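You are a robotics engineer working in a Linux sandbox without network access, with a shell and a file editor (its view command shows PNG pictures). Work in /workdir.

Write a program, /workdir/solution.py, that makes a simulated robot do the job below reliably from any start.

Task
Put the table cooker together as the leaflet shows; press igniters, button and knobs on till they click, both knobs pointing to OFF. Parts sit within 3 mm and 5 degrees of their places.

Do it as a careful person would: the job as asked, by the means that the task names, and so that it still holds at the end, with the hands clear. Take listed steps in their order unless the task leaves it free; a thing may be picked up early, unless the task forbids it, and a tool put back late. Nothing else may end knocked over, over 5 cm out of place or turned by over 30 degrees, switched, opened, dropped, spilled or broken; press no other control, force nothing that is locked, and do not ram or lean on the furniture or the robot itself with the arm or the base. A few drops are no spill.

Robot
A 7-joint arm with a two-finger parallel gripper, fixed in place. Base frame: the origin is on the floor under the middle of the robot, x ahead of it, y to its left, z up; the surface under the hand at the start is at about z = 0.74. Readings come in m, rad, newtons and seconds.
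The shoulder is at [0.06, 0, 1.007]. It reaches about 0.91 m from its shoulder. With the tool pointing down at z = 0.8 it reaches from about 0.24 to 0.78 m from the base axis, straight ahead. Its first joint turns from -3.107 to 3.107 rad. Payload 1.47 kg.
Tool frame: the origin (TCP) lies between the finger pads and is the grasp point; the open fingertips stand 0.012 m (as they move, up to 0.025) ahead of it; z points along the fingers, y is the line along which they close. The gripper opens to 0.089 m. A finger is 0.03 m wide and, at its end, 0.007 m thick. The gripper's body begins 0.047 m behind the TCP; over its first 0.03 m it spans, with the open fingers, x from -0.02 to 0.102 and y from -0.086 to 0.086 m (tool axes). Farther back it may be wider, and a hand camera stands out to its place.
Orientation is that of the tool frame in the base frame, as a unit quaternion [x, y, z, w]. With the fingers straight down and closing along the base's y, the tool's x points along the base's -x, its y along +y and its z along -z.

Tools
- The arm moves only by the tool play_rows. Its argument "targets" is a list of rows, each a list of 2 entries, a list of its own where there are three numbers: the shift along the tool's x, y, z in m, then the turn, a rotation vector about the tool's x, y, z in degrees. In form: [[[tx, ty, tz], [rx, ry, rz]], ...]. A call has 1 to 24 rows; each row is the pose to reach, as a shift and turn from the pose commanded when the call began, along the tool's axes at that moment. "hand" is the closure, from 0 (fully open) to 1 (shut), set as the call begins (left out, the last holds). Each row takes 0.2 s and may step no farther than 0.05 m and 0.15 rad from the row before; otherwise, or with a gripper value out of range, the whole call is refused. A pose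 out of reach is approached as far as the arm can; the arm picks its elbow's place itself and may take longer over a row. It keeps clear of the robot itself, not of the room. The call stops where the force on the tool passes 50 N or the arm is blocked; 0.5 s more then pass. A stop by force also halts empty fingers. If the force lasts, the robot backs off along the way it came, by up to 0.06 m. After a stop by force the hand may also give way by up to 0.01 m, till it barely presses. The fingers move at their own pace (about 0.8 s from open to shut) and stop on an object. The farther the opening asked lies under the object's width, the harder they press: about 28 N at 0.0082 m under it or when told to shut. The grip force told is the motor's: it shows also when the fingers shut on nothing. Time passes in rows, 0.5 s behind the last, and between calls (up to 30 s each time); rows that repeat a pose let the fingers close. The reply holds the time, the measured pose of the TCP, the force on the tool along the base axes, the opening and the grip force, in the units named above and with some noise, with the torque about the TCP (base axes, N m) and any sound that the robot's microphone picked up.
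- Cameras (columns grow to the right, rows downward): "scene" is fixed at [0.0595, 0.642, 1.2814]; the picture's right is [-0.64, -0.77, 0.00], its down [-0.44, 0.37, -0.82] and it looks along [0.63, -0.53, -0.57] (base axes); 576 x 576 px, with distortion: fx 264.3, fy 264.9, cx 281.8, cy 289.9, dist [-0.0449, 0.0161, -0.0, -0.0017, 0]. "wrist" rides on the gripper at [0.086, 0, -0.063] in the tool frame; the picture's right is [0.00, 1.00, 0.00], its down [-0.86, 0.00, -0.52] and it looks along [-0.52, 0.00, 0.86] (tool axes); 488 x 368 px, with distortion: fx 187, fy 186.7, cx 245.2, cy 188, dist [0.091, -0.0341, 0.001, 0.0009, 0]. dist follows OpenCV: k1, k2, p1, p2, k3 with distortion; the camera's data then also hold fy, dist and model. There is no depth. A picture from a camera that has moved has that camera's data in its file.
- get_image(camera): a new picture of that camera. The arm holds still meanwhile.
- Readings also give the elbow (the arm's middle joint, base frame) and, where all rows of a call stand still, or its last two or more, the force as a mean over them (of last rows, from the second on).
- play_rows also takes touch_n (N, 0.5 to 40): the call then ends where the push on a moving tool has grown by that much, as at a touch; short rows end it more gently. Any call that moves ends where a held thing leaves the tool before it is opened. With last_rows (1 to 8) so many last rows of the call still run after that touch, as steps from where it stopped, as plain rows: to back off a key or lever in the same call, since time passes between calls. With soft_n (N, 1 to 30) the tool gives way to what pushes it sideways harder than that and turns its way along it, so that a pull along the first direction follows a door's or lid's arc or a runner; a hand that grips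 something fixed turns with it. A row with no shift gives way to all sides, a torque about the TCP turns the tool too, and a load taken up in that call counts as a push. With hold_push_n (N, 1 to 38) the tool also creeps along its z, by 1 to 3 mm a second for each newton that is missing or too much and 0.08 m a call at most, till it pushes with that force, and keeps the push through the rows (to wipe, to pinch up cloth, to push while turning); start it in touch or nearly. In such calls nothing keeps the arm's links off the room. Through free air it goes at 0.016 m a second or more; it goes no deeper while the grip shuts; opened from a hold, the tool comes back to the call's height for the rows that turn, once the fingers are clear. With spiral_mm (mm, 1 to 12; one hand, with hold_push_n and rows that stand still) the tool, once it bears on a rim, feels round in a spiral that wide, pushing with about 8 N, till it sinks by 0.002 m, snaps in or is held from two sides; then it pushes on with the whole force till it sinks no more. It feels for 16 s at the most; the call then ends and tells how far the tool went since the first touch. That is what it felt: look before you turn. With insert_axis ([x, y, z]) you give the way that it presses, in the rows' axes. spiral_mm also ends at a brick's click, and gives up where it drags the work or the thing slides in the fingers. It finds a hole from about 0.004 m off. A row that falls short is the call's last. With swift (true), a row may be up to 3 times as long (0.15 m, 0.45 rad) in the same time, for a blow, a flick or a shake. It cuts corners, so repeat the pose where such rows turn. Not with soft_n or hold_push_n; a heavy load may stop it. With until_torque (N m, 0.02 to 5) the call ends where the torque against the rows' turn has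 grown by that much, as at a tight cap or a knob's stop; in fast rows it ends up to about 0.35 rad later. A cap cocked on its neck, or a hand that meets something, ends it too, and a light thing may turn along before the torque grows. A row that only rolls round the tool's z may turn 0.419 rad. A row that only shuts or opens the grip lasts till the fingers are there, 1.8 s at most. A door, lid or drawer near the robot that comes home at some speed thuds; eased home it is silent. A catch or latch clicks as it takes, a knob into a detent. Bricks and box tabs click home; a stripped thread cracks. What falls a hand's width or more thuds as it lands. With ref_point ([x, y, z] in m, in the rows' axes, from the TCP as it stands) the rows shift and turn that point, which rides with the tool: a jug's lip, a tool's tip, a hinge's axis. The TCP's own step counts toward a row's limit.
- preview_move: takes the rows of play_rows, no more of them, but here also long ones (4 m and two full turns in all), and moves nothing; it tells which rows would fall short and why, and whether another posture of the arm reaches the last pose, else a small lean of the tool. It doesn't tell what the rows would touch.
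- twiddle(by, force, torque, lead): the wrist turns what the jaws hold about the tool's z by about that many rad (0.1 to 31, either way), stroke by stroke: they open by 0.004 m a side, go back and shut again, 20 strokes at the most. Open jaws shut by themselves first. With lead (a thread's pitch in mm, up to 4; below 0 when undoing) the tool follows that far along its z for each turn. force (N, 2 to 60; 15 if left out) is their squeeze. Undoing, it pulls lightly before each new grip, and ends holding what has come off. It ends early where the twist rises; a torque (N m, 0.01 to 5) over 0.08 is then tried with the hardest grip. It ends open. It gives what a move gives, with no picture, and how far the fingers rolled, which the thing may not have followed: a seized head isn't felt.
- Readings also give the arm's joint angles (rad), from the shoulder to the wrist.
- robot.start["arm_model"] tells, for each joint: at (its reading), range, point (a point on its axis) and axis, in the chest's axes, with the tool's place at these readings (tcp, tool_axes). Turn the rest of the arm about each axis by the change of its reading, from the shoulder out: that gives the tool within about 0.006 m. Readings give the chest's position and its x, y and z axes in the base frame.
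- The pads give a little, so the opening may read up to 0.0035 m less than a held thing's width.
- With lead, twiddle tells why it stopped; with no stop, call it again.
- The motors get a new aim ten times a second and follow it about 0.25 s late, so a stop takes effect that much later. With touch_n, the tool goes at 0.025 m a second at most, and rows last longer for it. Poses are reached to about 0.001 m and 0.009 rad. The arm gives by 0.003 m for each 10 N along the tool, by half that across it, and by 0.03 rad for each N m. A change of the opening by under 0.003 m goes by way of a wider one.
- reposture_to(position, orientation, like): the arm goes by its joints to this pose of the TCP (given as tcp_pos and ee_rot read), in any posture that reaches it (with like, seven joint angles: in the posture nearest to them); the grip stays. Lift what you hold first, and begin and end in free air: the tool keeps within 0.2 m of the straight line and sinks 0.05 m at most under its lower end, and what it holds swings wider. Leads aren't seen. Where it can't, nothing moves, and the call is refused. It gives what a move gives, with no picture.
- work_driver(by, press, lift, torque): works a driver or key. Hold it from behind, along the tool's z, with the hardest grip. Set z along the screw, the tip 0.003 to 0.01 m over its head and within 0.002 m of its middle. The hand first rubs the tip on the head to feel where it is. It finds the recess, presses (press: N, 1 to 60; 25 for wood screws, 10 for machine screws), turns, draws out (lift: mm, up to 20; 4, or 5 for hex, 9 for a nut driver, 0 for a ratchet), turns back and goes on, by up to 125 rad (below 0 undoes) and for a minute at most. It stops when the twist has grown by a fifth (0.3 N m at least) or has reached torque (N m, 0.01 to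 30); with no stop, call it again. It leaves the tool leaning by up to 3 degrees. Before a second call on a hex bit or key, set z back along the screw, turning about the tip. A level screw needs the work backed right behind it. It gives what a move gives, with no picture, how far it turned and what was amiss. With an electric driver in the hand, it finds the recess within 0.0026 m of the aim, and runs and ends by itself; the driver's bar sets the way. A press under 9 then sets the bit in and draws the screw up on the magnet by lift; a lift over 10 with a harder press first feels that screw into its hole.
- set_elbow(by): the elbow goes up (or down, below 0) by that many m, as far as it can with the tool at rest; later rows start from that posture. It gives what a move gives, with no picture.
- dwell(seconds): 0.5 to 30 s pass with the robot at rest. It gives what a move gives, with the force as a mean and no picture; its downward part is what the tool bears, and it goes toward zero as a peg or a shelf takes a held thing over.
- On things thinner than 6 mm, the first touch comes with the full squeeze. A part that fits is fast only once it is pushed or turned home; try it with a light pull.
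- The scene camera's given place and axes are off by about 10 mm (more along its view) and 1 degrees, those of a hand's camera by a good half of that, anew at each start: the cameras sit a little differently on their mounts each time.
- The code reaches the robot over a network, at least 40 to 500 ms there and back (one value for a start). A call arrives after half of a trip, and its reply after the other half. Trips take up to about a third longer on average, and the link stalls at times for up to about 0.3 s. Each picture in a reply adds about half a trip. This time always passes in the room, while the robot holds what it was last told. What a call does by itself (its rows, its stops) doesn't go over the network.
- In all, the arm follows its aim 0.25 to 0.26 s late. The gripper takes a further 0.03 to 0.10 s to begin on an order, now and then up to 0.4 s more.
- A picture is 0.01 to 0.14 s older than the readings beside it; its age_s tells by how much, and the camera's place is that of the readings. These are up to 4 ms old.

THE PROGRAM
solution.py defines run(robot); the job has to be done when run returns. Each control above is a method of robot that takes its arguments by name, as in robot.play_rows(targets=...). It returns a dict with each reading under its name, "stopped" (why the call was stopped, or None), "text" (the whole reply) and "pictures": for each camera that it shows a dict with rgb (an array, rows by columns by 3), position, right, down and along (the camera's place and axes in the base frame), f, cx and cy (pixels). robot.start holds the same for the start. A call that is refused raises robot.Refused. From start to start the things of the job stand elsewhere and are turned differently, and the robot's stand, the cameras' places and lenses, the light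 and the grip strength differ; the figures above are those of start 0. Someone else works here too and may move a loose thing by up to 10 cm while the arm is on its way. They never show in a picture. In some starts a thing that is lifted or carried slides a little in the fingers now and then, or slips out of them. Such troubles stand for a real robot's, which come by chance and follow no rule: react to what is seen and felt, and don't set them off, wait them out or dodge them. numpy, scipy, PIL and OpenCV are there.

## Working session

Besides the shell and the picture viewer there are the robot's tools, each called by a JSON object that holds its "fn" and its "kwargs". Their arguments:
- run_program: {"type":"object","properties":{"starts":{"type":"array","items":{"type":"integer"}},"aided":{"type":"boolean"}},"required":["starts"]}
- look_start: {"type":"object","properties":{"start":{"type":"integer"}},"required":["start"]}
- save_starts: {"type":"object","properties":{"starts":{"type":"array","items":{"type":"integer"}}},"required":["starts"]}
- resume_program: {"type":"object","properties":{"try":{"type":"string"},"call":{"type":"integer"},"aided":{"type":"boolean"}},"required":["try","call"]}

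Start 0 reads:
time_s: 0.0
tcp_pos: [0.3901, 0.3528, 1.0996]
ee_rot: [0.0, 1.0, 0.0, 0.0]
ft_force: [0.3, -0.6, 0.2]
moment: [0.01, 0.0, -0.02]
width: 0.0889
finger_force: 0.1
joint angles: [0.813, 0.023, 0.005, 1.634, 0.0, 1.484, -2.323]
elbow: [0.0984, 0.0448, 1.2997]
chest position: [0.0001, -0.0, 1.0072]
chest axes: [[1.0, 0.0004, 0.0], [-0.0004, 1.0, 0.0], [0.0, 0.0, 1.0]]
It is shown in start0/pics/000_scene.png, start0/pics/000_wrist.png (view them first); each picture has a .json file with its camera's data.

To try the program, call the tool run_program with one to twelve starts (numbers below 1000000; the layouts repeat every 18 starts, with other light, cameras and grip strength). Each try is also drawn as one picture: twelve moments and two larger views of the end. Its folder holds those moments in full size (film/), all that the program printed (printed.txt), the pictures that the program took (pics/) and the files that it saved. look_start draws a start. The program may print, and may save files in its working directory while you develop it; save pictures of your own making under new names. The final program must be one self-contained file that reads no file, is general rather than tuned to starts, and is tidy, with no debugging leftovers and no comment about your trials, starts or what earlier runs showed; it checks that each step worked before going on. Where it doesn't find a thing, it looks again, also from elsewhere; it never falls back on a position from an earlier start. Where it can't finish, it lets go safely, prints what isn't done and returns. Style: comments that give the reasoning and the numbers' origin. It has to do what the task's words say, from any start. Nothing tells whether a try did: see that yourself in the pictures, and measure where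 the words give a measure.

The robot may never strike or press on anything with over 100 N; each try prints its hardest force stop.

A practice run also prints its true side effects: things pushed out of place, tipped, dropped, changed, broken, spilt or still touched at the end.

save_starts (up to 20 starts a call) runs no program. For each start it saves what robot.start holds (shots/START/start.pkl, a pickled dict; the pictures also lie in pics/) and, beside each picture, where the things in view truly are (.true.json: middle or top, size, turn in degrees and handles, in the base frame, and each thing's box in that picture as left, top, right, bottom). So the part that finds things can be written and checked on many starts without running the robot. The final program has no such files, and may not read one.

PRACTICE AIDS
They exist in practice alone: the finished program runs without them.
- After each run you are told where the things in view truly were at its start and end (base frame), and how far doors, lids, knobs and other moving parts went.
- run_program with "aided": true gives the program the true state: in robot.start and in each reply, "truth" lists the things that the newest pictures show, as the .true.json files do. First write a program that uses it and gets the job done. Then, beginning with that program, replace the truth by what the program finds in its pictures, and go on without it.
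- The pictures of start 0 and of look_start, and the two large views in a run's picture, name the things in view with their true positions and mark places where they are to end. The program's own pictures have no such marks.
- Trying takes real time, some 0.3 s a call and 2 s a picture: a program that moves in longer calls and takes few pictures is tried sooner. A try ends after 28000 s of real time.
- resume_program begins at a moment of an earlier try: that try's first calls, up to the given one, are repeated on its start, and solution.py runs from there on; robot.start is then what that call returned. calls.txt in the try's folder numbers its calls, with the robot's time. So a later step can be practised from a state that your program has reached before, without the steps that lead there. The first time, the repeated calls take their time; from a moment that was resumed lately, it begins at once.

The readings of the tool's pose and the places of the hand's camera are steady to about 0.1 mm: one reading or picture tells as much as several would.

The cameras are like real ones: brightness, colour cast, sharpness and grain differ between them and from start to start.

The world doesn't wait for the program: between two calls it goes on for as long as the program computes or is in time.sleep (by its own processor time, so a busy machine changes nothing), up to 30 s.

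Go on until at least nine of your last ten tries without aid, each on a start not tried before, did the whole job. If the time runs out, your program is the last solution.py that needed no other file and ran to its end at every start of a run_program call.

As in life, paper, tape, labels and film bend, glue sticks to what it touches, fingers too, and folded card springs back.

```bash
cd /workdir; ls -laR . | head -50; cat start0/pics/*.json; nproc; free -g; python3 -V; pip list 2>/dev/null
```

```text
.:
total 16
drwxr-xr-x  4 agent agent 4096 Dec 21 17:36 .
drwxr-xr-x 22 root  root  4096 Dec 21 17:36 ..
drwxr-xr-x  2 agent agent 4096 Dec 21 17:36 pics
drwxr-xr-x  3 agent agent 4096 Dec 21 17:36 start0

./pics:
total 8
drwxr-xr-x 2 agent agent 4096 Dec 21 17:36 .
drwxr-xr-x 4 agent agent 4096 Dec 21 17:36 ..

./start0:
total 12
drwxr-xr-x 3 agent agent 4096 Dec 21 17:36 .
drwxr-xr-x 4 agent agent 4096 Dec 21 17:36 ..
drwxr-xr-x 2 agent agent 4096 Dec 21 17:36 pics

./start0/pics:
total 688
drwxr-xr-x 2 agent agent   4096 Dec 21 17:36 .
drwxr-xr-x 3 agent agent   4096 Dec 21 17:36 ..
-rw-r--r-- 1 agent agent    273 Jan  1  1970 000_scene.json
-rw-r--r-- 1 agent agent 430756 Jan  1  1970 000_scene.png
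-rw-r--r-- 1 agent agent    270 Jan  1  1970 000_wrist.json
-rw-r--r-- 1 agent agent 253674 Jan  1  1970 000_wrist.png
{"position": [0.0595, 0.642, 1.2814], "right": [-0.6432, -0.7657, 0.0], "down": [-0.4365, 0.3666, -0.8217], "along": [0.6292, -0.5285, -0.57], "f": 264.3, "cx": 281.8, "cy": 289.9, "fy": 264.9, "dist": [-0.0449, 0.0161, -0.0, -0.0017, 0], "model": "radial", "age_s": 0.052}{"position": [0.3047, 0.3527, 1.163], "right": [-0.0002, 1.0, 0.0001], "down": [0.8564, 0.0001, 0.5163], "along": [0.5163, 0.0002, -0.8564], "f": 187.0, "cx": 245.2, "cy": 188.0, "fy": 186.7, "dist": [0.091, -0.0341, 0.001, 0.0009, 0], "model": "radial", "age_s": 0.044}2
               total        used        free      shared  buff/cache   available
Mem:               3           0           3           0           0           3
Swap:              0           0           0
Python 3.13.15
```

View /workdir/start0/pics/000_scene.png

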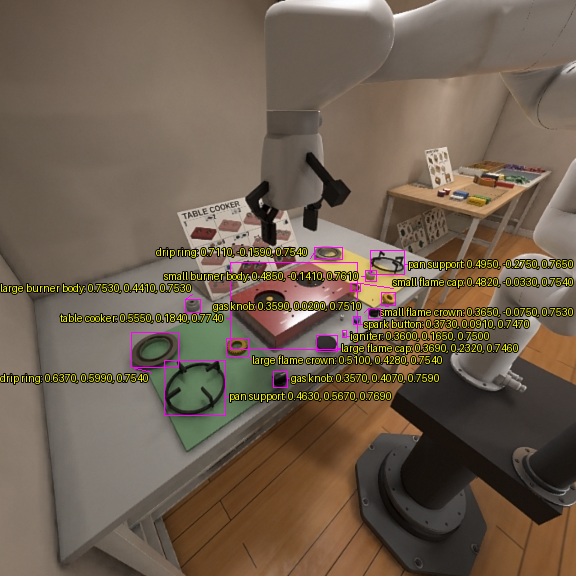

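View /workdir/start0/pics/000_wrist.png

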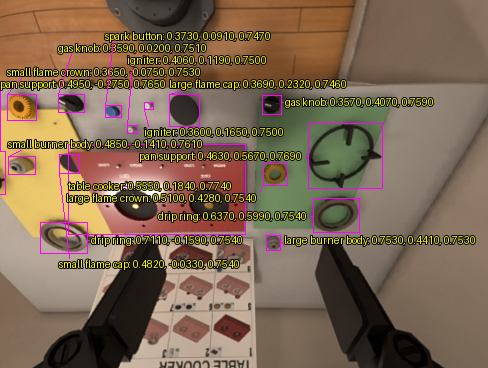

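{"fn": "save_starts", "kwargs": {"starts": [0,1,2,3,4,5,6,7,8,9,10,11,12,13,14,15,16,17]}}

```text
shots/0: start.pkl, pics/000_scene.true.json, pics/000_wrist.true.json
shots/1: start.pkl, pics/000_scene.true.json, pics/000_wrist.true.json
shots/2: start.pkl, pics/000_scene.true.json, pics/000_wrist.true.json
shots/3: start.pkl, pics/000_scene.true.json, pics/000_wrist.true.json
shots/4: start.pkl, pics/000_scene.true.json, pics/000_wrist.true.json
shots/5: start.pkl, pics/000_scene.true.json, pics/000_wrist.true.json
shots/6: start.pkl, pics/000_scene.true.json, pics/000_wrist.true.json
shots/7: start.pkl, pics/000_scene.true.json, pics/000_wrist.true.json
shots/8: start.pkl, pics/000_scene.true.json, pics/000_wrist.true.json
shots/9: start.pkl, pics/000_scene.true.json, pics/000_wrist.true.json
shots/10: start.pkl, pics/000_scene.true.json, pics/000_wrist.true.json
shots/11: start.pkl, pics/000_scene.true.json, pics/000_wrist.true.json
shots/12: start.pkl, pics/000_scene.true.json, pics/000_wrist.true.json
shots/13: start.pkl, pics/000_scene.true.json, pics/000_wrist.true.json
shots/14: start.pkl, pics/000_scene.true.json, pics/000_wrist.true.json
shots/15: start.pkl, pics/000_scene.true.json, pics/000_wrist.true.json
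shots/16: start.pkl, pics/000_scene.true.json, pics/000_wrist.true.json
shots/17: start.pkl, pics/000_scene.true.json, pics/000_wrist.true.json
```

```bash
cd /workdir; python3 -c "
import cv2, numpy, scipy, PIL; print(cv2.__version__, numpy.__version__, scipy.__version__, PIL.__version__)"; python3 -c "help('modules')" 2>/dev/null | tail -80; which gcc g++ cc; lscpu | head -30
```

```text
4.12.0 2.3.5 1.16.1 12.3.0
__future__          _string             fileinput           resource
__hello__           _strptime           fnmatch             rlcompleter
__phello__          _struct             fractions           robot_link
_abc                _suggestions        fsspec              runpy
_aix_support        _symtable           ftplib              sched
_android_support    _sysconfig          functools           scipy
_apple_support      _sysconfigdata__linux_x86_64-linux-gnu gc                  secrets
_ast                _testbuffer         genericpath         select
_asyncio            _testcapi           getopt              selectors
_bisect             _testclinic         getpass             shelve
_blake2             _testclinic_limited gettext             shlex
_bz2                _testexternalinspection glfw                shutil
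_codecs             _testimportmultiple glob                signal
_codecs_cn          _testinternalcapi   graphlib            site
_codecs_hk          _testlimitedcapi    grp                 smtplib
_codecs_iso2022     _testmultiphase     gzip                socket
_codecs_jp          _testsinglephase    hashlib             socketserver
_codecs_kr          _thread             heapq               sqlite3
_codecs_tw          _threading_local    hmac                sre_compile
_collections        _tokenize           html                sre_constants
_collections_abc    _tracemalloc        http                sre_parse
_colorize           _typing             idlelib             ssl
_compat_pickle      _uuid               imaplib             stat
_compression        _warnings           importlib           statistics
_contextvars        _weakref            importlib_resources string
_csv                _weakrefset         inspect             stringprep
_ctypes             _xxtestfuzz         io                  struct
_ctypes_test        _zoneinfo           ipaddress           subprocess
_curses             abc                 itertools           symtable
_curses_panel       absl                json                sys
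_datetime           antigravity         keyword             sysconfig
_dbm                argparse            linecache           syslog
_decimal            array               locale              tabnanny
_elementtree        ast                 logging             tarfile
_functools          asyncio             lzma                tempfile
_gdbm               atexit              mailbox             termios
_hashlib            base64              marshal             test
_heapq              bdb                 math                textwrap
_imp                binascii            mimetypes           this
_interpchannels     bisect              mmap                threading
_interpqueues       builtins            modulefinder        time
_interpreters       bz2                 mujoco              timeit
_io                 cProfile            multiprocessing     tkinter
_ios_support        calendar            netrc               token
_json               cmath               ntpath              tokenize
_locale             cmd                 nturl2path          tomllib
_lsprof             code                numbers             trace
_lzma               codecs              numpy               traceback
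_markupbase         codeop              opcode              tracemalloc
_md5                collections         operator            tty
_multibytecodec     colorsys            optparse            turtle
_multiprocessing    compileall          os                  turtledemo
_opcode             concurrent          pathlib             types
_opcode_metadata    configparser        pdb                 typing
_operator           contextlib          pickle              typing_extensions
_osx_support        contextvars         pickletools         unicodedata
_pickle             copy                pkgutil             unittest
_posixshmem         copyreg             platform            urllib
_posixsubprocess    csv                 plistlib            uuid
_py_abc             ctypes              poplib              venv
_pydatetime         curses              posix               warnings
_pydecimal          cv2                 posixpath           wave
_pyio               dataclasses         pprint              weakref
_pylong             datetime            profile             webbrowser
_pyrepl             dbm                 pstats              wsgiref
_queue              decimal             pty                 xml
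_random             difflib             pwd                 xmlrpc
_sha1               dis                 py_compile          xxlimited
_sha2               doctest             pyclbr              xxlimited_35
_sha3               email               pydoc               xxsubtype
_signal             encodings           pydoc_data          zipapp
_sitebuiltins       ensurepip           pyexpat             zipfile
_socket             enum                queue               zipimport
_sqlite3            errno               quopri              zipp
_sre                etils               random              zlib
_ssl                faulthandler        re                  zoneinfo

Enter any module name to get more help.  Or, type "modules spam" to search
for modules whose name or summary contain the string "spam".
which: no gcc in (/usr/local/sbin:/usr/local/bin:/usr/sbin:/usr/bin:/sbin:/bin)
which: no g++ in (/usr/local/sbin:/usr/local/bin:/usr/sbin:/usr/bin:/sbin:/bin)
which: no cc in (/usr/local/sbin:/usr/local/bin:/usr/sbin:/usr/bin:/sbin:/bin)
bash: lscpu: command not found
```

```bash
cd /workdir; ls -R shots/0; cat shots/0/pics/000_scene.true.json; echo; cat shots/0/pics/000_wrist.true.json | head -c 600; python3 -c "
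import pickle
s=pickle.load(open('shots/0/start.pkl','rb'))
for k,v in s.items():
    if k!='pictures': print(k, v)
    else:
        for c,p in v.items(): print(c,{a:(b.shape if a=='rgb' else b) for a,b in p.items()})
"
```

```text
shots/0:
pics
start.pkl

shots/0/pics:
000_scene.json
000_scene.png
000_scene.true.json
000_wrist.json
000_wrist.png
000_wrist.true.json
{"time_s": 0.0, "things": [{"name": "table cooker", "centre": [0.555, 0.184, 0.774], "size": [0.34, 0.234, 0.069], "yaw": -90.0, "tilt": 0, "foot_top_z": [0.74, 0.809], "box": [230, 262, 357, 349]}, {"name": "drip ring", "centre": [0.637, 0.599, 0.754], "size": [0.116, 0.113, 0.013], "yaw": 127.0, "tilt": 0, "foot_top_z": [0.748, 0.761], "box": [131, 332, 178, 367]}, {"name": "large burner body", "centre": [0.753, 0.441, 0.753], "size": [0.042, 0.042, 0.027], "yaw": 37.0, "tilt": 0, "foot_top_z": [0.74, 0.767], "box": [185, 299, 200, 312]}, {"name": "large flame crown", "centre": [0.51, 0.428, 0.754], "size": [0.056, 0.056, 0.012], "yaw": 52.0, "tilt": 0, "foot_top_z": [0.748, 0.76], "box": [226, 338, 248, 356]}, {"name": "large flame cap", "centre": [0.369, 0.232, 0.746], "size": [0.058, 0.058, 0.012], "yaw": 174.0, "tilt": 0, "foot_top_z": [0.74, 0.752], "box": [316, 335, 337, 351]}, {"name": "pan support", "centre": [0.463, 0.567, 0.769], "size": [0.135, 0.135, 0.042], "yaw": 97.0, "tilt": 0, "foot_top_z": [0.748, 0.79], "box": [164, 360, 225, 415]}, {"name": "drip ring", "centre": [0.711, -0.159, 0.754], "size": [0.116, 0.113, 0.013], "yaw": 173.0, "tilt": 0, "foot_top_z": [0.748, 0.761], "box": [314, 247, 342, 259]}, {"name": "small burner body", "centre": [0.485, -0.141, 0.761], "size": [0.034, 0.034, 0.027], "yaw": -30.0, "tilt": 0, "foot_top_z": [0.748, 0.775], "box": [365, 270, 376, 281]}, {"name":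 "small flame crown", "centre": [0.365, -0.075, 0.753], "size": [0.044, 0.044, 0.012], "yaw": 0.0, "tilt": 18, "foot_top_z": [0.74, 0.765], "box": [381, 292, 395, 305]}, {"name": "small flame cap", "centre": [0.482, -0.033, 0.754], "size": [0.046, 0.046, 0.012], "yaw": -180.0, "tilt": 0, "foot_top_z": [0.748, 0.76], "box": [350, 283, 360, 291]}, {"name": "pan support", "centre": [0.495, -0.275, 0.765], "size": [0.135, 0.135, 0.042], "yaw": 151.0, "tilt": 5, "foot_top_z": [0.736, 0.794], "box": [370, 250, 404, 274]}, {"name": "igniter", "centre": [0.36, 0.165, 0.75], "size": [0.01, 0.01, 0.021], "yaw": 179.0, "tilt": 0, "foot_top_z": [0.74, 0.761], "box": [342, 330, 346, 337]}, {"name": "gas knob", "centre": [0.357, 0.407, 0.759], "size": [0.032, 0.032, 0.022], "yaw": 166.0, "tilt": 0, "foot_top_z": [0.748, 0.77], "box": [273, 371, 287, 387]}, {"name": "igniter", "centre": [0.406, 0.119, 0.75], "size": [0.01, 0.01, 0.021], "yaw": -65.0, "tilt": 0, "foot_top_z": [0.74, 0.761]}, {"name": "gas knob", "centre": [0.359, 0.02, 0.751], "size": [0.032, 0.032, 0.022], "yaw": 146.0, "tilt": 0, "foot_top_z": [0.74, 0.762], "box": [368, 308, 380, 318]}, {"name": "spark button", "centre": [0.373, 0.091, 0.747], "size": [0.02, 0.02, 0.015], "yaw": 6.0, "tilt": 0, "foot_top_z": [0.74, 0.755], "box": [353, 316, 360, 324]}]}
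{"time_s": 0.0, "things": [{"name": "table cooker", "centre": [0.555, 0.184, 0.774], "size": [0.34, 0.234, 0.069], "yaw": -90.0, "tilt": 0, "foot_top_z": [0.74, 0.809], "box": [68, 144, 245, 234]}, {"name": "drip ring", "centre": [0.637, 0.599, 0.754], "size": [0.116, 0.113, 0.013], "yaw": 127.0, "tilt": 0, "foot_top_z": [0.748, 0.761], "box": [313, 198, 359, 232]}, {"name": "large burner body", "centre": [0.753, 0.441, 0.753], "size": [0.042, 0.042, 0.027], "yaw": 37.0, "tilt": 0, "foot_top_z": [0.74, 0.767], "box": [266, 235, 280, 250]}, {"name": "large flame crown", "centre": [0.51, 0.428, stopped None
text time_s: 0.0
tcp_pos: [0.3901, 0.3528, 1.0996]
ee_rot: [0.0, 1.0, 0.0, 0.0]
ft_force: [0.3, -0.6, 0.2]
moment: [0.01, 0.0, -0.02]
width: 0.0889
finger_force: 0.1
joint angles: [0.813, 0.023, 0.005, 1.634, 0.0, 1.484, -2.323]
elbow: [0.0984, 0.0448, 1.2997]
chest position: [0.0001, -0.0, 1.0072]
chest axes: [[1.0, 0.0004, 0.0], [-0.0004, 1.0, 0.0], [0.0, 0.0, 1.0]]
time_s 0.0
tcp_pos [0.3901, 0.3528, 1.0996]
ee_rot [0.0, 1.0, 0.0, 0.0]
ft_force [0.3, -0.6, 0.2]
moment [0.01, 0.0, -0.02]
width 0.0889
finger_force 0.1
joint angles [0.813, 0.023, 0.005, 1.634, 0.0, 1.484, -2.323]
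elbow [0.0984, 0.0448, 1.2997]
chest position [0.0001, -0.0, 1.0072]
chest axes [[1.0, 0.0004, 0.0], [-0.0004, 1.0, 0.0], [0.0, 0.0, 1.0]]
scene {'position': array([0.0595, 0.642 , 1.2814]), 'right': array([-0.6432, -0.7657,  0.    ]), 'down': array([-0.4365,  0.3666, -0.8217]), 'along': array([ 0.6292, -0.5285, -0.57  ]), 'f': 264.3, 'cx': 281.8, 'cy': 289.9, 'fy': 264.9, 'dist': array([-0.0449,  0.0161, -0.    , -0.0017,  0.    ]), 'model': 'radial', 'age_s': 0.052, 'rgb': (576, 576, 3)}
wrist {'position': array([0.3047, 0.3527, 1.163 ]), 'right': array([-2.e-04,  1.e+00,  1.e-04]), 'down': array([8.564e-01, 1.000e-04, 5.163e-01]), 'along': array([ 5.163e-01,  2.000e-04, -8.564e-01]), 'f': 187.0, 'cx': 245.2, 'cy': 188.0, 'fy': 186.7, 'dist': array([ 0.091 , -0.0341,  0.001 ,  0.0009,  0.    ]), 'model': 'radial', 'age_s': 0.044, 'rgb': (368, 488, 3)}
arm_model {'at': [0.81245, 0.02339, 0.00576, 1.63398, -0.00017, 1.4844, -2.32356], 'range': [[-3.05433, 3.05433], [-2.02458, 2.05949], [-3.05433, 3.05433], [-0.05236, 3.15905], [-3.05433, 3.05433], [-1.65806, 3.10669], [-3.05433, 3.05433]], 'point': [[0.06, 0.0, 0.0], [0.06, 0.0, 0.0], [0.0647, 0.005, 0.2929], [0.1006, 0.0433, 0.2917], [0.3384, 0.2972, 0.3393], [0.3384, 0.2972, 0.3393], [0.3903, 0.3527, 0.2423]], 'axis': [[0.0, 0.0, 1.0], [-0.726, 0.6877, 0.0], [0.0161, 0.0169, 0.9997], [-0.7299, 0.6835, 0.0001], [0.6809, 0.7272, -0.0863], [-0.73, 0.6835, -0.0001], [0.0001, 0.0, -1.0]], 'slides': [False, False, False, False, False, False, False], 'tcp': [0.3903, 0.3527, 0.0925], 'tool_axes': [[-1.0, -0.0003, -0.0001], [-0.0003, 1.0, 0.0], [0.0001, 0.0, -1.0]]}
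```

```bash
cd /workdir; mkdir -p view; python3 -c "
import pickle, cv2, numpy as np, json
W=[];S=[]
for i in range(18):
    s=pickle.load(open(f'shots/{i}/start.pkl','rb'))
    W.append(s['pictures']['wrist']['rgb'][...,::-1]); S.append(s['pictures']['scene']['rgb'][...,::-1])
    t=json.load(open(f'shots/{i}/pics/000_scene.true.json'))['things']
    c=[x for x in t if x['name']=='table cooker'][0]
    print(i,s['tcp_pos'],s['ee_rot'],s['pictures']['scene']['position'],s['chest position'],c['centre'],c['size'],c['yaw'],len(t), W[-1].shape, S[-1].shape, s['pictures']['wrist']['f'])
for k in range(2):
    cv2.imwrite(f'view/w{k}.png',np.vstack([np.hstack(W[k*9+r*3:k*9+r*3+3]) for r in range(3)]))
    cv2.imwrite(f'view/s{k}.png',np.vstack([np.hstack(S[k*9+r*3:k*9+r*3+3]) for r in range(3)]))
"
```

```text
0 [0.3901, 0.3528, 1.0996] [0.0, 1.0, 0.0, 0.0] [0.0595 0.642  1.2814] [0.0001, -0.0, 1.0072] [0.555, 0.184, 0.774] [0.34, 0.234, 0.069] -90.0 16 (368, 488, 3) (576, 576, 3) 187.0
1 [0.49, 0.0452, 1.0125] [0.0, 1.0, -0.001, 0.0] [0.057  0.4931 1.2785] [-0.0002, 0.0001, 1.0071] [0.455, 0.034, 0.774] [0.34, 0.234, 0.069] -90.0 16 (368, 488, 3) (576, 576, 3) 187.0
2 [0.4239, -0.0186, 1.1039] [-0.001, 1.0, 0.0, 0.0] [0.2247 0.4951 1.4365] [-0.0, 0.0, 1.0069] [0.455, 0.134, 0.774] [0.34, 0.234, 0.069] -90.0 16 (368, 488, 3) (576, 576, 3) 187.0
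3 [0.1544, 0.3963, 1.1066] [0.0, 1.0, 0.0, 0.0] [ 0.4004 -0.4866  1.2829] [0.0, -0.0002, 1.0069] [0.333, 0.381, 0.774] [0.34, 0.234, 0.069] -45.0 16 (368, 488, 3) (576, 576, 3) 187.0
4 [0.3851, -0.0064, 1.0603] [0.0, 1.0, 0.0, 0.0] [0.4046 0.4937 1.4371] [-0.0, 0.0001, 1.007] [0.555, 0.084, 0.774] [0.34, 0.234, 0.069] -90.0 16 (368, 488, 3) (576, 576, 3) 187.0
5 [0.3891, -0.0462, 1.0625] [0.0, 1.0, 0.0, 0.0] [ 0.0572 -0.6386  1.2832] [0.0, 0.0001, 1.007] [0.505, 0.134, 0.774] [0.34, 0.234, 0.069] -90.0 16 (368, 488, 3) (576, 576, 3) 187.0
6 [0.5011, 0.0804, 1.0344] [0.0, 1.0, 0.0, 0.0] [ 0.2252 -0.4944  1.4369] [-0.0001, -0.0001, 1.0068] [0.455, -0.166, 0.774] [0.34, 0.234, 0.069] -90.0 16 (368, 488, 3) (576, 576, 3) 187.0
7 [0.0002, 0.4893, 1.0664] [0.0, 1.0, 0.0, 0.0] [0.3965 0.4994 1.4353] [-0.0001, -0.0001, 1.007] [0.368, 0.416, 0.774] [0.34, 0.234, 0.069] -45.0 16 (368, 488, 3) (576, 576, 3) 187.0
8 [0.4241, -0.1854, 1.0068] [0.0, 1.0, 0.0, 0.0] [0.4022 0.4945 1.4361] [-0.0, 0.0, 1.007] [0.455, 0.134, 0.774] [0.34, 0.234, 0.069] -90.0 16 (368, 488, 3) (576, 576, 3) 187.0
9 [0.3045, -0.2721, 1.0829] [0.0, 1.0, 0.0, 0.0] [0.225  0.4938 1.4372] [-0.0, -0.0002, 1.007] [0.505, 0.134, 0.774] [0.34, 0.234, 0.069] -90.0 16 (368, 488, 3) (576, 576, 3) 187.0
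10 [0.4419, -0.1365, 1.0562] [0.0, 1.0, 0.0, 0.0] [0.2237 0.4925 1.4374] [-0.0, -0.0001, 1.0069] [0.455, 0.034, 0.774] [0.34, 0.234, 0.069] -90.0 16 (368, 488, 3) (576, 576, 3) 187.0
11 [0.4497, 0.084, 1.0553] [0.0, 1.0, 0.0, 0.0] [0.0579 0.4947 1.4383] [-0.0001, 0.0, 1.0069] [0.505, 0.234, 0.774] [0.34, 0.234, 0.069] -90.0 16 (368, 488, 3) (576, 576, 3) 187.0
12 [0.4258, 0.0374, 1.0907] [0.0, 1.0, 0.0, 0.0] [ 0.2281 -0.6405  1.2815] [-0.0, -0.0, 1.007] [0.505, 0.134, 0.774] [0.34, 0.234, 0.069] -90.0 16 (368, 488, 3) (576, 576, 3) 187.0
13 [0.3654, 0.1403, 1.1102] [0.0, 1.0, 0.0, 0.0] [0.059  0.6434 1.2798] [0.0, -0.0001, 1.0069] [0.505, 0.234, 0.774] [0.34, 0.234, 0.069] -90.0 16 (368, 488, 3) (576, 576, 3) 187.0
14 [0.3619, 0.2704, 1.0845] [0.0, 1.0, 0.0, 0.0] [0.0572 0.643  1.2787] [-0.0001, 0.0, 1.007] [0.455, 0.134, 0.774] [0.34, 0.234, 0.069] -90.0 16 (368, 488, 3) (576, 576, 3) 187.0
15 [0.3849, -0.1312, 1.0749] [-0.001, 1.0, 0.0, 0.0] [0.227  0.4934 1.2783] [0.0003, 0.0001, 1.0071] [0.455, 0.034, 0.774] [0.34, 0.234, 0.069] -90.0 16 (368, 488, 3) (576, 576, 3) 187.0
16 [0.3167, 0.381, 1.0311] [0.0, 1.0, 0.0, 0.0] [ 0.4012 -0.4876  1.4414] [0.0002, 0.0001, 1.0069] [0.333, 0.452, 0.774] [0.34, 0.234, 0.069] -45.0 16 (368, 488, 3) (576, 576, 3) 187.0
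17 [0.3406, -0.3135, 1.1092] [0.0, 1.0, 0.0, 0.0] [ 0.2173 -0.6441  1.2763] [-0.0002, -0.0002, 1.007] [0.275, -0.368, 0.774] [0.34, 0.234, 0.069] -135.0 16 (368, 488, 3) (576, 576, 3) 187.0
```

View /workdir/view/w0.png

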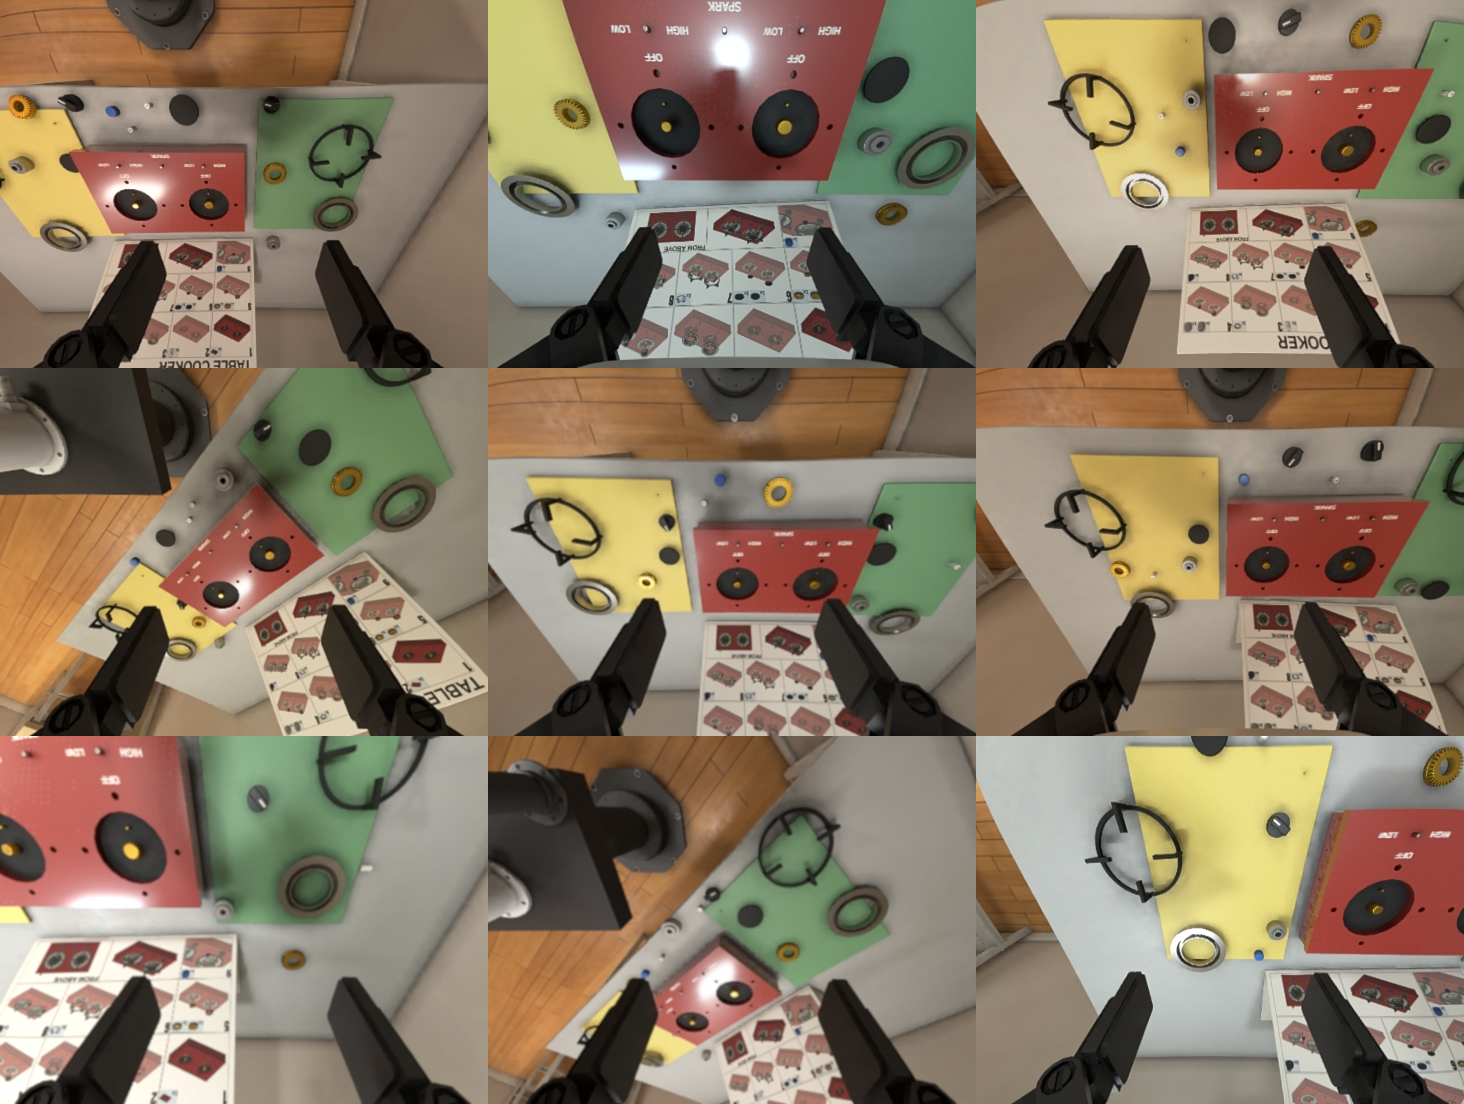

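View /workdir/view/s0.png

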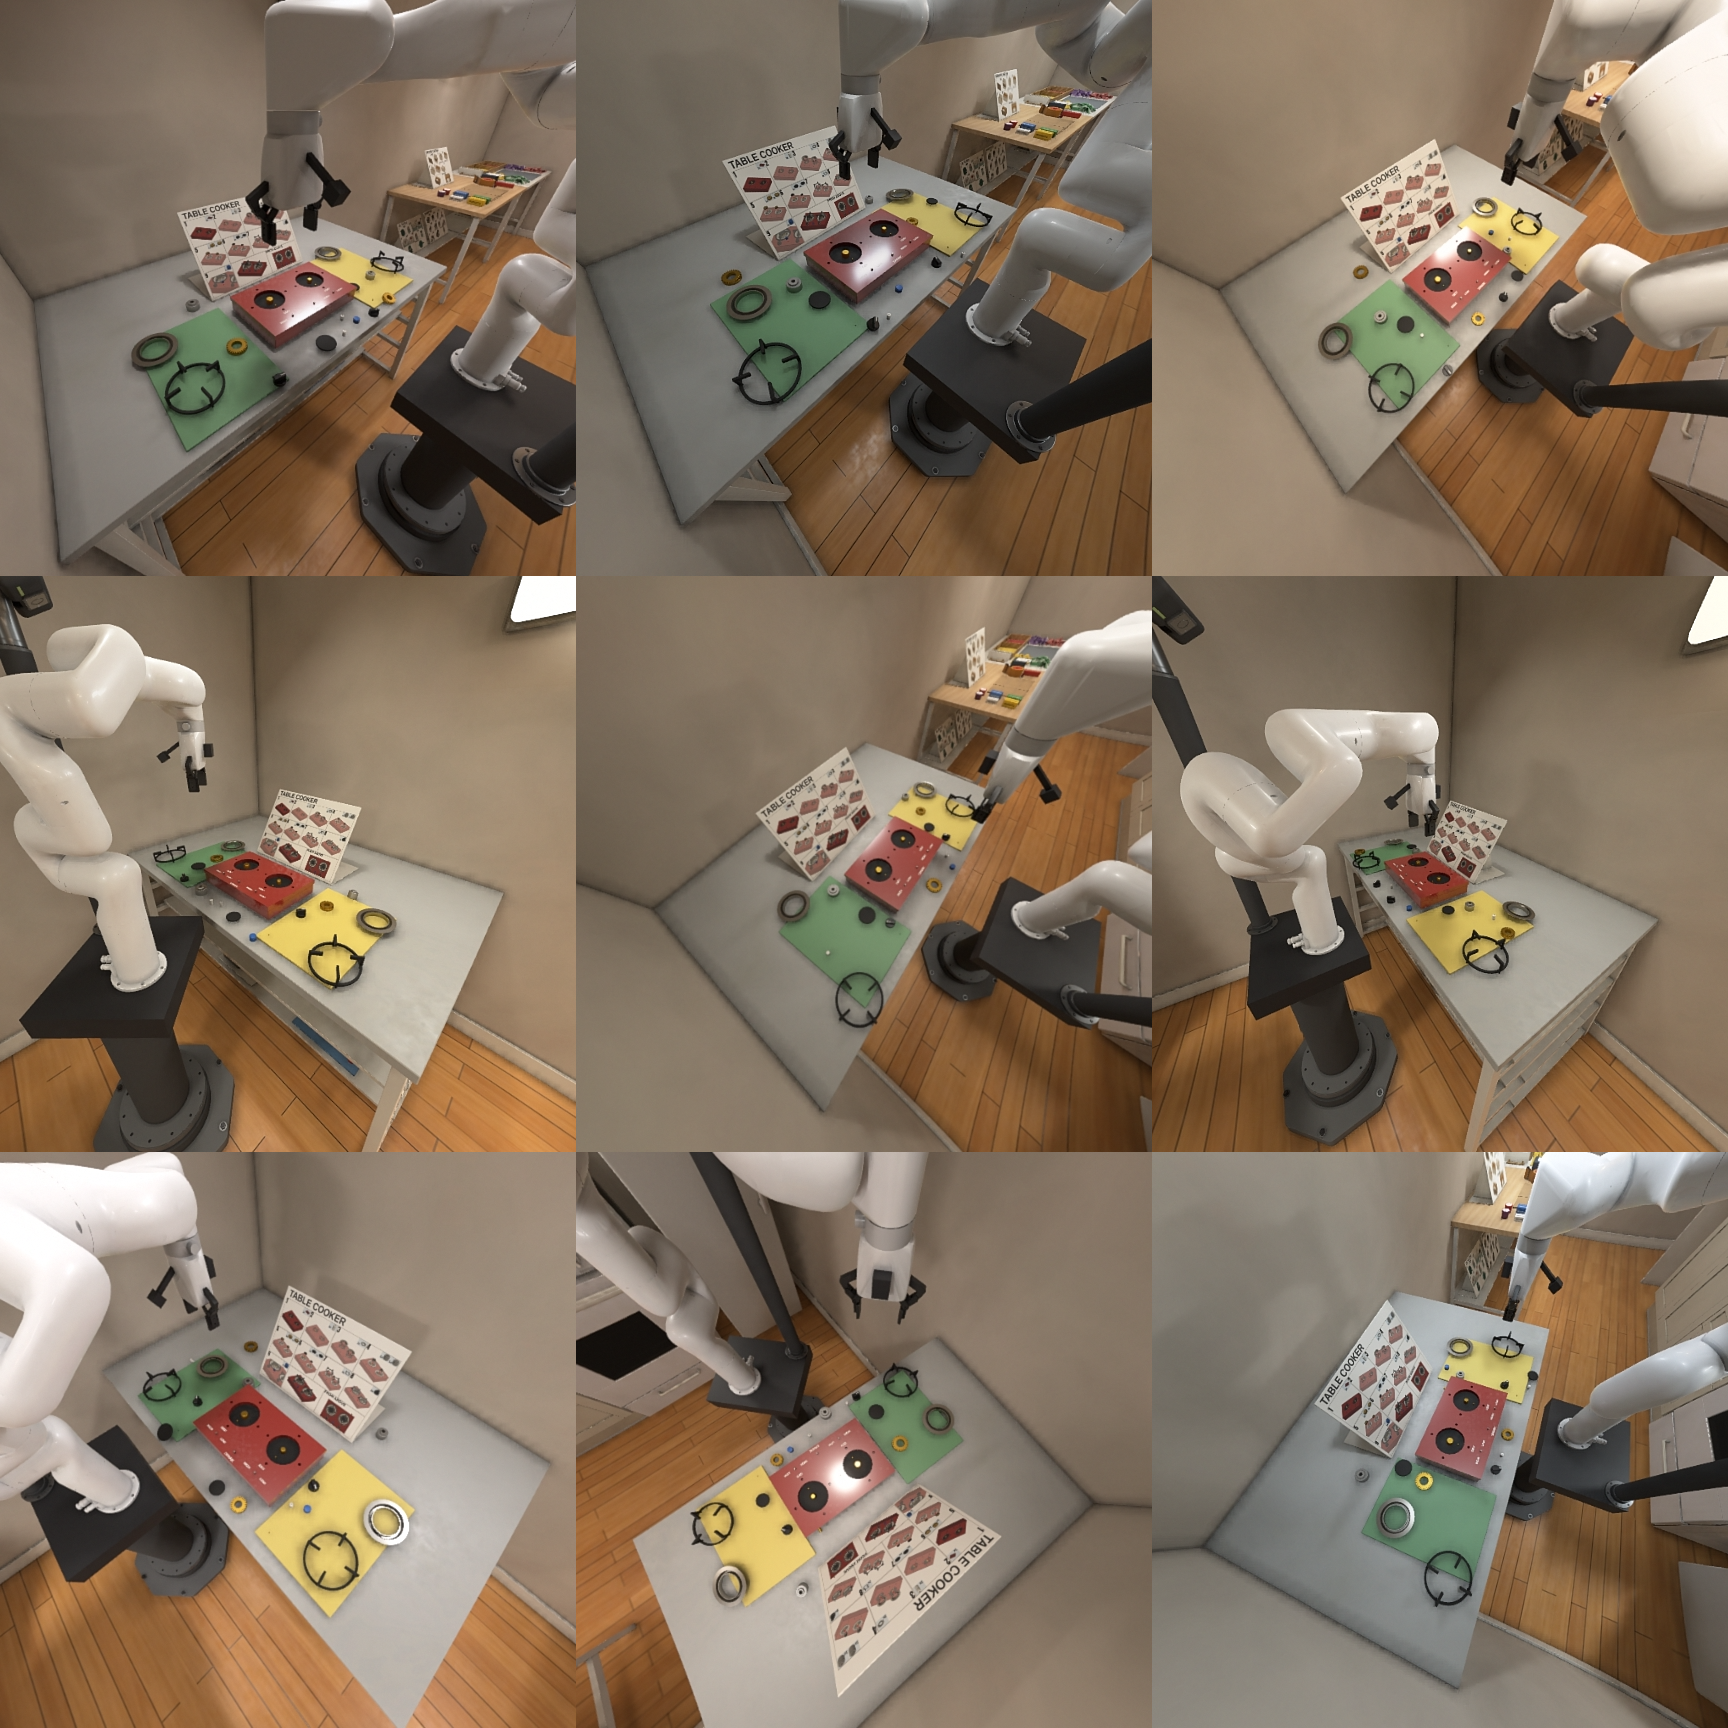

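```bash
cd /workdir; python3 -c "
import json, numpy as np
for i in range(18):
    t=json.load(open(f'shots/{i}/pics/000_scene.true.json'))['things']
    c=[x for x in t if x['name']=='table cooker'][0]
    a=np.radians(c['yaw']+90); R=np.array([[np.cos(a),np.sin(a)],[-np.sin(a),np.cos(a)]])
    out=[]
    for x in t[1:]:
        p=R@(np.array(x['centre'][:2])-c['centre'][:2])
        n=''.join(w[0] for w in x['name'].split()) + ('r' if 'crown' in x['name'] else '')
        out.append(f\"{n}({p[0]*1000:.0f},{p[1]*1000:.0f},{x['centre'][2]*1000-740:.0f}\"+(f\",T{x['tilt']}\" if x['tilt'] else '')+')'+ ('R%.2f'%np.hypot(*x['centre'][:2]) if np.hypot(*x['centre'][:2])>0.76 or np.hypot(*x['centre'][:2])<0.3 else ''))
    print(i,c['centre'][:2],' '.join(out))
"
```

```text
0 [0.555, 0.184] dr(82,415,14)R0.87 lbb(198,257,13)R0.87 lfcr(-45,244,14) lfc(-186,48,6) ps(-92,383,29) dr(156,-343,14) sbb(-70,-325,21) sfcr(-190,-259,13,T18) sfc(-73,-217,14) ps(-60,-459,25,T5) i(-195,-19,10) gk(-198,223,19) i(-149,-65,10) gk(-196,-164,11) sb(-182,-93,7)
1 [0.455, 0.034] dr(85,365,14) lbb(50,248,21) lfcr(216,356,6)R0.78 lfc(-38,230,14) ps(-117,430,25,T5) dr(167,-368,14,T11) sbb(234,-251,13) sfcr(11,-243,14) sfc(42,-421,14) ps(-127,-439,25,T5) i(-198,137,10) gk(-191,184,17,T28) gk(-173,-125,11)R0.30 sb(-157,44,7) tcl(290,13,133)
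2 [0.455, 0.134] dr(110,457,13,T9)R0.82 lbb(65,305,21) lfcr(267,243,6)R0.81 lfc(-11,263,14) ps(-122,419,29) dr(141,-355,14) sbb(-76,-215,21) sfcr(-169,78,6) sfc(-169,-157,6)R0.29 ps(-50,-401,29) i(-77,252,18) gk(-207,271,11) i(-47,-279,18) gk(-184,-49,11)R0.28 sb(29,-253,15)
3 [0.333, 0.381] dr(147,346,14) lbb(-163,124,13) lfcr(20,294,14) lfc(-77,284,14) ps(-107,462,25,T5) dr(99,-407,14) sbb(175,-282,19,T22) sfcr(62,-254,14) sfc(-176,-77,6) ps(-120,-412,25,T5) i(-179,37,10) gk(-166,234,19) i(-163,4,10) gk(-26,-220,19) sb(-195,-190,7)
4 [0.555, 0.084] dr(184,351,12,T7)R0.86 lbb(107,229,21) lfcr(-171,-7,6) lfc(-38,230,14) ps(-158,436,25,T5) dr(92,-451,14) sbb(141,-342,21) sfcr(41,-307,14) sfc(-33,-240,14) ps(-94,-437,29) i(-11,396,18) gk(-114,206,19) i(-154,-151,10) gk(-114,-231,19) sb(-195,-119,7)
5 [0.505, 0.134] dr(62,473,12,T8)R0.83 lbb(104,274,21) lfcr(-152,436,14) lfc(118,351,14)R0.79 ps(-164,288,29) dr(175,-366,13,T9) sbb(38,-256,21) sfcr(57,-424,14) sfc(-38,-230,14) ps(-61,-448,25,T5) i(-145,29,10) gk(-190,80,11) i(71,-346,18) gk(-183,-54,11) sb(-148,-138,7)
6 [0.455, -0.166] dr(85,365,14) lbb(124,204,21) lfcr(265,360,6) lfc(-192,235,12,T23)R0.27 ps(-101,406,29) dr(76,-405,14)R0.78 sbb(296,-240,13)R0.85 sfcr(-169,-104,6) sfc(-183,-25,6) ps(-95,-365,29) i(52,458,5,T88) gk(-50,264,19) gk(14,-209,19) sb(-46,-241,15) gpb(-10,315,7)
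7 [0.368, 0.416] dr(51,416,14) lbb(-208,102,13) lfcr(40,250,14) lfc(-102,253,14) ps(-146,402,25,T5) dr(85,-448,14,T10)R0.76 sbb(224,-275,13)R0.82 sfcr(-168,-132,6) sfc(-76,-237,14) ps(-106,-407,29) i(-193,187,10) gk(-197,231,15,T18) i(-173,10,10) gk(49,-219,19) sb(-170,-74,7)
8 [0.455, 0.134] dr(85,365,14) lbb(246,289,13)R0.82 lfcr(48,230,14) lfc(129,215,14) ps(-119,453,25,T5) dr(133,-372,14) sbb(79,-217,21) sfcr(-165,-37,6) sfc(-198,-338,7,T5) ps(-58,-453,25,T5) gk(-158,105,11) i(-194,-273,10)R0.30 gk(-100,-241,19) sb(146,-243,15) ypb(-10,-315,7)
9 [0.505, 0.134] dr(94,452,13,T10)R0.84 lbb(41,284,21) lfcr(-131,266,14) lfc(-53,257,14) ps(-71,406,29) dr(77,-381,14) sbb(114,-267,21) sfcr(205,-280,6) sfc(-21,-315,14) ps(-151,-437,25,T5) gk(-172,91,11) i(-157,-323,18) gk(49,-252,19) sb(118,-450,15) ypb(-20,-336,7)
10 [0.455, 0.034] dr(136,450,13,T8)R0.76 lbb(-8,386,21) lfcr(224,329,6)R0.77 lfc(-168,106,6) ps(-157,393,25,T5) dr(151,-388,14) sbb(216,-281,13) sfcr(-171,-87,6)R0.29 sfc(-38,-230,14) ps(-72,-409,29) i(-98,208,18) gk(-201,188,11) gk(73,-282,19) sb(-130,-227,15) ypb(-10,-315,7)
11 [0.505, 0.234] dr(121,371,14)R0.87 lbb(143,248,21)R0.81 lfcr(48,230,14) lfc(-38,230,14) ps(-104,466,25,T5)R0.81 dr(170,-400,14,T10) sbb(93,-275,21) sfcr(-176,-38,6) sfc(35,-268,14) ps(-64,-384,29) i(20,456,5,T88)R0.87 gk(-183,123,11) i(132,-302,18) gk(-172,-422,19) sb(-162,41,7)
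12 [0.505, 0.134] dr(116,451,14,T10)R0.85 lbb(224,308,13)R0.85 lfcr(-3,409,14) lfc(-38,230,14) ps(-126,362,29) dr(69,-452,13,T9) sbb(102,-204,21) sfcr(-188,-317,13,T21) sfc(-101,-313,14) ps(-105,-450,25,T5) i(100,296,18) gk(-161,232,19) i(-190,-36,10) gk(256,-268,11)R0.77 sb(-158,70,7)
13 [0.505, 0.234] dr(139,405,14)R0.91 lbb(154,265,21)R0.83 lfcr(48,230,14) lfc(-38,230,14) ps(-118,398,29) dr(156,-434,12,T8) sbb(127,-312,21) sfcr(255,-290,6)R0.76 sfc(-180,-156,6) ps(-78,-387,29) i(-121,254,18) gk(-198,125,11) i(-191,-424,10) gk(-157,-46,11) sb(-177,4,7)
14 [0.455, 0.134] dr(85,365,14) lbb(228,258,13)R0.79 lfcr(208,382,6)R0.84 lfc(35,229,14) ps(-145,448,25,T4) dr(165,-414,13,T9) sbb(234,-305,13) sfcr(-86,-307,14) sfc(115,-256,14) ps(-63,-431,29) i(-175,-24,10) gk(116,256,19) i(-197,-327,10) gk(-180,-175,16,T22)R0.28 sb(-130,-223,15)
15 [0.455, 0.034] dr(125,433,14) lbb(49,225,21) lfcr(265,277,6)R0.78 lfc(-38,230,14) ps(-120,373,29) dr(103,-456,13,T9) sbb(138,-262,21) sfcr(257,-321,6)R0.77 sfc(-34,-248,14) ps(-67,-386,29) i(-210,260,10) gk(-198,47,11)R0.27 i(-145,-63,10) gk(-133,-215,19) sb(-170,-11,7)R0.29
16 [0.333, 0.452] dr(93,410,14)R0.82 lbb(152,255,21)R0.78 lfcr(75,264,14) lfc(-37,230,14) ps(-94,405,29) dr(123,-362,14) sbb(128,-230,21) sfcr(18,-217,14) sfc(233,-292,6)R0.81 ps(-70,-397,29) gk(-175,-2,11) gk(-158,-102,11) sb(-211,-424,7) tcl(274,0,133)R0.83 ypb(-10,-315,7)
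17 [0.275, -0.368] dr(86,364,14) lbb(128,230,21) lfcr(253,337,6) lfc(-194,233,11,T21) ps(-158,418,25,T5) dr(129,-374,14) sbb(21,-300,21) sfcr(83,-228,14) sfc(-197,-193,7,T5) ps(-95,-400,29) i(-165,29,10)R0.29 gk(74,253,19) i(-199,37,10)R0.26 gk(-163,-129,11) sb(-173,-13,7)R0.29
```

```bash
cd /workdir; cat > solution.py <<'EOF'
import numpy as np, pickle
from scipy.spatial.transform import Rotation as Ro, Slerp

def run(robot):
    st = {'r': robot.start}
    def go(p, R, hand=None):
        r = st['r']
        p0 = np.array(r['tcp_pos']); R0 = Ro.from_quat(r['ee_rot'])
        d = R0.inv().apply(np.array(p)-p0); w = (R0.inv()*R).as_rotvec()
        n = int(max(1, np.ceil(np.linalg.norm(d)/0.045), np.ceil(np.linalg.norm(w)/0.14)))
        rows = [[list(d*k/n), list(np.degrees(w*k/n))] for k in range(1, n+1)]
        kw = {} if hand is None else {'hand': hand}
        st['r'] = robot.play_rows(targets=rows, **kw)
        print(st['r']['text'], list(st['r'].keys()), list(st['r']['pictures'].keys()))
    down = Ro.from_quat([0,1,0,0])
    pics = []
    def snap():
        r = robot.get_image(camera='wrist'); print(r['text'], list(r.keys()))
        pics.append(r)
    # cooker of start 1 at 0.455,0.034
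    cx, cy = 0.455, 0.034
    for (x, y, z, tilt) in [(0.17,0,1.02,-25),(0.17,0.09,1.05,-25),(0.17,-0.09,1.05,-25),(0.17,0.09,0.92,-25),(0.17,0.0,0.92,-25),(0.17,-0.09,0.92,-25),(0.05,0.08,0.88,0),(0.05,-0.08,0.88,0),(-0.04,0.08,0.85,0),(-0.04,0.0,0.85,0),(-0.04,-0.08,0.85,0)]:
        go([cx+x, cy+y, z], Ro.from_euler('y', tilt, degrees=True)*down)
        snap()
    pickle.dump(pics, open('pics.pkl','wb'))
EOF
```

```text
(no output)
```

```bash
cd /workdir; python3 -c "
import json, numpy as np
seen=set()
for i in range(18):
  for cam in ['scene','wrist']:
    t=json.load(open(f'shots/{i}/pics/000_{cam}.true.json'))['things']
    for x in t:
        if x['name'] not in seen or 'leaflet' in x['name'] or x['tilt']>60: print(i,x); seen.add(x['name'])
" | cut -c1-230
```

```text
0 {'name': 'table cooker', 'centre': [0.555, 0.184, 0.774], 'size': [0.34, 0.234, 0.069], 'yaw': -90.0, 'tilt': 0, 'foot_top_z': [0.74, 0.809], 'box': [230, 262, 357, 349]}
0 {'name': 'drip ring', 'centre': [0.637, 0.599, 0.754], 'size': [0.116, 0.113, 0.013], 'yaw': 127.0, 'tilt': 0, 'foot_top_z': [0.748, 0.761], 'box': [131, 332, 178, 367]}
0 {'name': 'large burner body', 'centre': [0.753, 0.441, 0.753], 'size': [0.042, 0.042, 0.027], 'yaw': 37.0, 'tilt': 0, 'foot_top_z': [0.74, 0.767], 'box': [185, 299, 200, 312]}
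0 {'name': 'large flame crown', 'centre': [0.51, 0.428, 0.754], 'size': [0.056, 0.056, 0.012], 'yaw': 52.0, 'tilt': 0, 'foot_top_z': [0.748, 0.76], 'box': [226, 338, 248, 356]}
0 {'name': 'large flame cap', 'centre': [0.369, 0.232, 0.746], 'size': [0.058, 0.058, 0.012], 'yaw': 174.0, 'tilt': 0, 'foot_top_z': [0.74, 0.752], 'box': [316, 335, 337, 351]}
0 {'name': 'pan support', 'centre': [0.463, 0.567, 0.769], 'size': [0.135, 0.135, 0.042], 'yaw': 97.0, 'tilt': 0, 'foot_top_z': [0.748, 0.79], 'box': [164, 360, 225, 415]}
0 {'name': 'small burner body', 'centre': [0.485, -0.141, 0.761], 'size': [0.034, 0.034, 0.027], 'yaw': -30.0, 'tilt': 0, 'foot_top_z': [0.748, 0.775], 'box': [365, 270, 376, 281]}
0 {'name': 'small flame crown', 'centre': [0.365, -0.075, 0.753], 'size': [0.044, 0.044, 0.012], 'yaw': 0.0, 'tilt': 18, 'foot_top_z': [0.74, 0.765], 'box': [381, 292, 395, 305]}
0 {'name': 'small flame cap', 'centre': [0.482, -0.033, 0.754], 'size': [0.046, 0.046, 0.012], 'yaw': -180.0, 'tilt': 0, 'foot_top_z': [0.748, 0.76], 'box': [350, 283, 360, 291]}
0 {'name': 'igniter', 'centre': [0.36, 0.165, 0.75], 'size': [0.01, 0.01, 0.021], 'yaw': 179.0, 'tilt': 0, 'foot_top_z': [0.74, 0.761], 'box': [342, 330, 346, 337]}
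0 {'name': 'gas knob', 'centre': [0.357, 0.407, 0.759], 'size': [0.032, 0.032, 0.022], 'yaw': 166.0, 'tilt': 0, 'foot_top_z': [0.748, 0.77], 'box': [273, 371, 287, 387]}
0 {'name': 'spark button', 'centre': [0.373, 0.091, 0.747], 'size': [0.02, 0.02, 0.015], 'yaw': 6.0, 'tilt': 0, 'foot_top_z': [0.74, 0.755], 'box': [353, 316, 360, 324]}
1 {'name': 'table cooker leaflet', 'centre': [0.745, 0.047, 0.873], 'size': [0.42, 0.193, 0.265], 'yaw': -86.0, 'tilt': 0, 'foot_top_z': [0.74, 1.005], 'box': [145, 126, 289, 261]}
1 {'name': 'table cooker leaflet', 'centre': [0.745, 0.047, 0.873], 'size': [0.42, 0.193, 0.265], 'yaw': -86.0, 'tilt': 0, 'foot_top_z': [0.74, 1.005], 'box': [129, 200, 366, 360]}
6 {'name': 'igniter', 'centre': [0.507, 0.292, 0.745], 'size': [0.01, 0.01, 0.021], 'yaw': -175.0, 'tilt': 88, 'foot_top_z': [0.738, 0.752]}
6 {'name': 'green prep board', 'centre': [0.445, 0.149, 0.747], 'size': [0.26, 0.35, 0.014], 'yaw': -90.0, 'tilt': 0, 'foot_top_z': [0.74, 0.754], 'box': [138, 196, 261, 290]}
6 {'name': 'igniter', 'centre': [0.507, 0.292, 0.745], 'size': [0.01, 0.01, 0.021], 'yaw': -175.0, 'tilt': 88, 'foot_top_z': [0.738, 0.752], 'box': [359, 129, 373, 136]}
8 {'name': 'yellow prep board', 'centre': [0.445, -0.181, 0.747], 'size': [0.26, 0.35, 0.014], 'yaw': -90.0, 'tilt': 0, 'foot_top_z': [0.74, 0.754], 'box': [286, 187, 382, 253]}
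11 {'name': 'igniter', 'centre': [0.525, 0.69, 0.745], 'size': [0.01, 0.01, 0.021], 'yaw': -5.0, 'tilt': 88, 'foot_top_z': [0.738, 0.752], 'box': [99, 385, 109, 392]}
11 {'name': 'igniter', 'centre': [0.525, 0.69, 0.745], 'size': [0.01, 0.01, 0.021], 'yaw': -5.0, 'tilt': 88, 'foot_top_z': [0.738, 0.752]}
16 {'name': 'table cooker leaflet', 'centre': [0.527, 0.646, 0.873], 'size': [0.42, 0.193, 0.265], 'yaw': -45.0, 'tilt': 0, 'foot_top_z': [0.74, 1.005], 'box': [239, 206, 333, 296]}
16 {'name': 'table cooker leaflet', 'centre': [0.527, 0.646, 0.873], 'size': [0.42, 0.193, 0.265], 'yaw': -45.0, 'tilt': 0, 'foot_top_z': [0.74, 1.005], 'box': [267, 130, 515, 380]}
```

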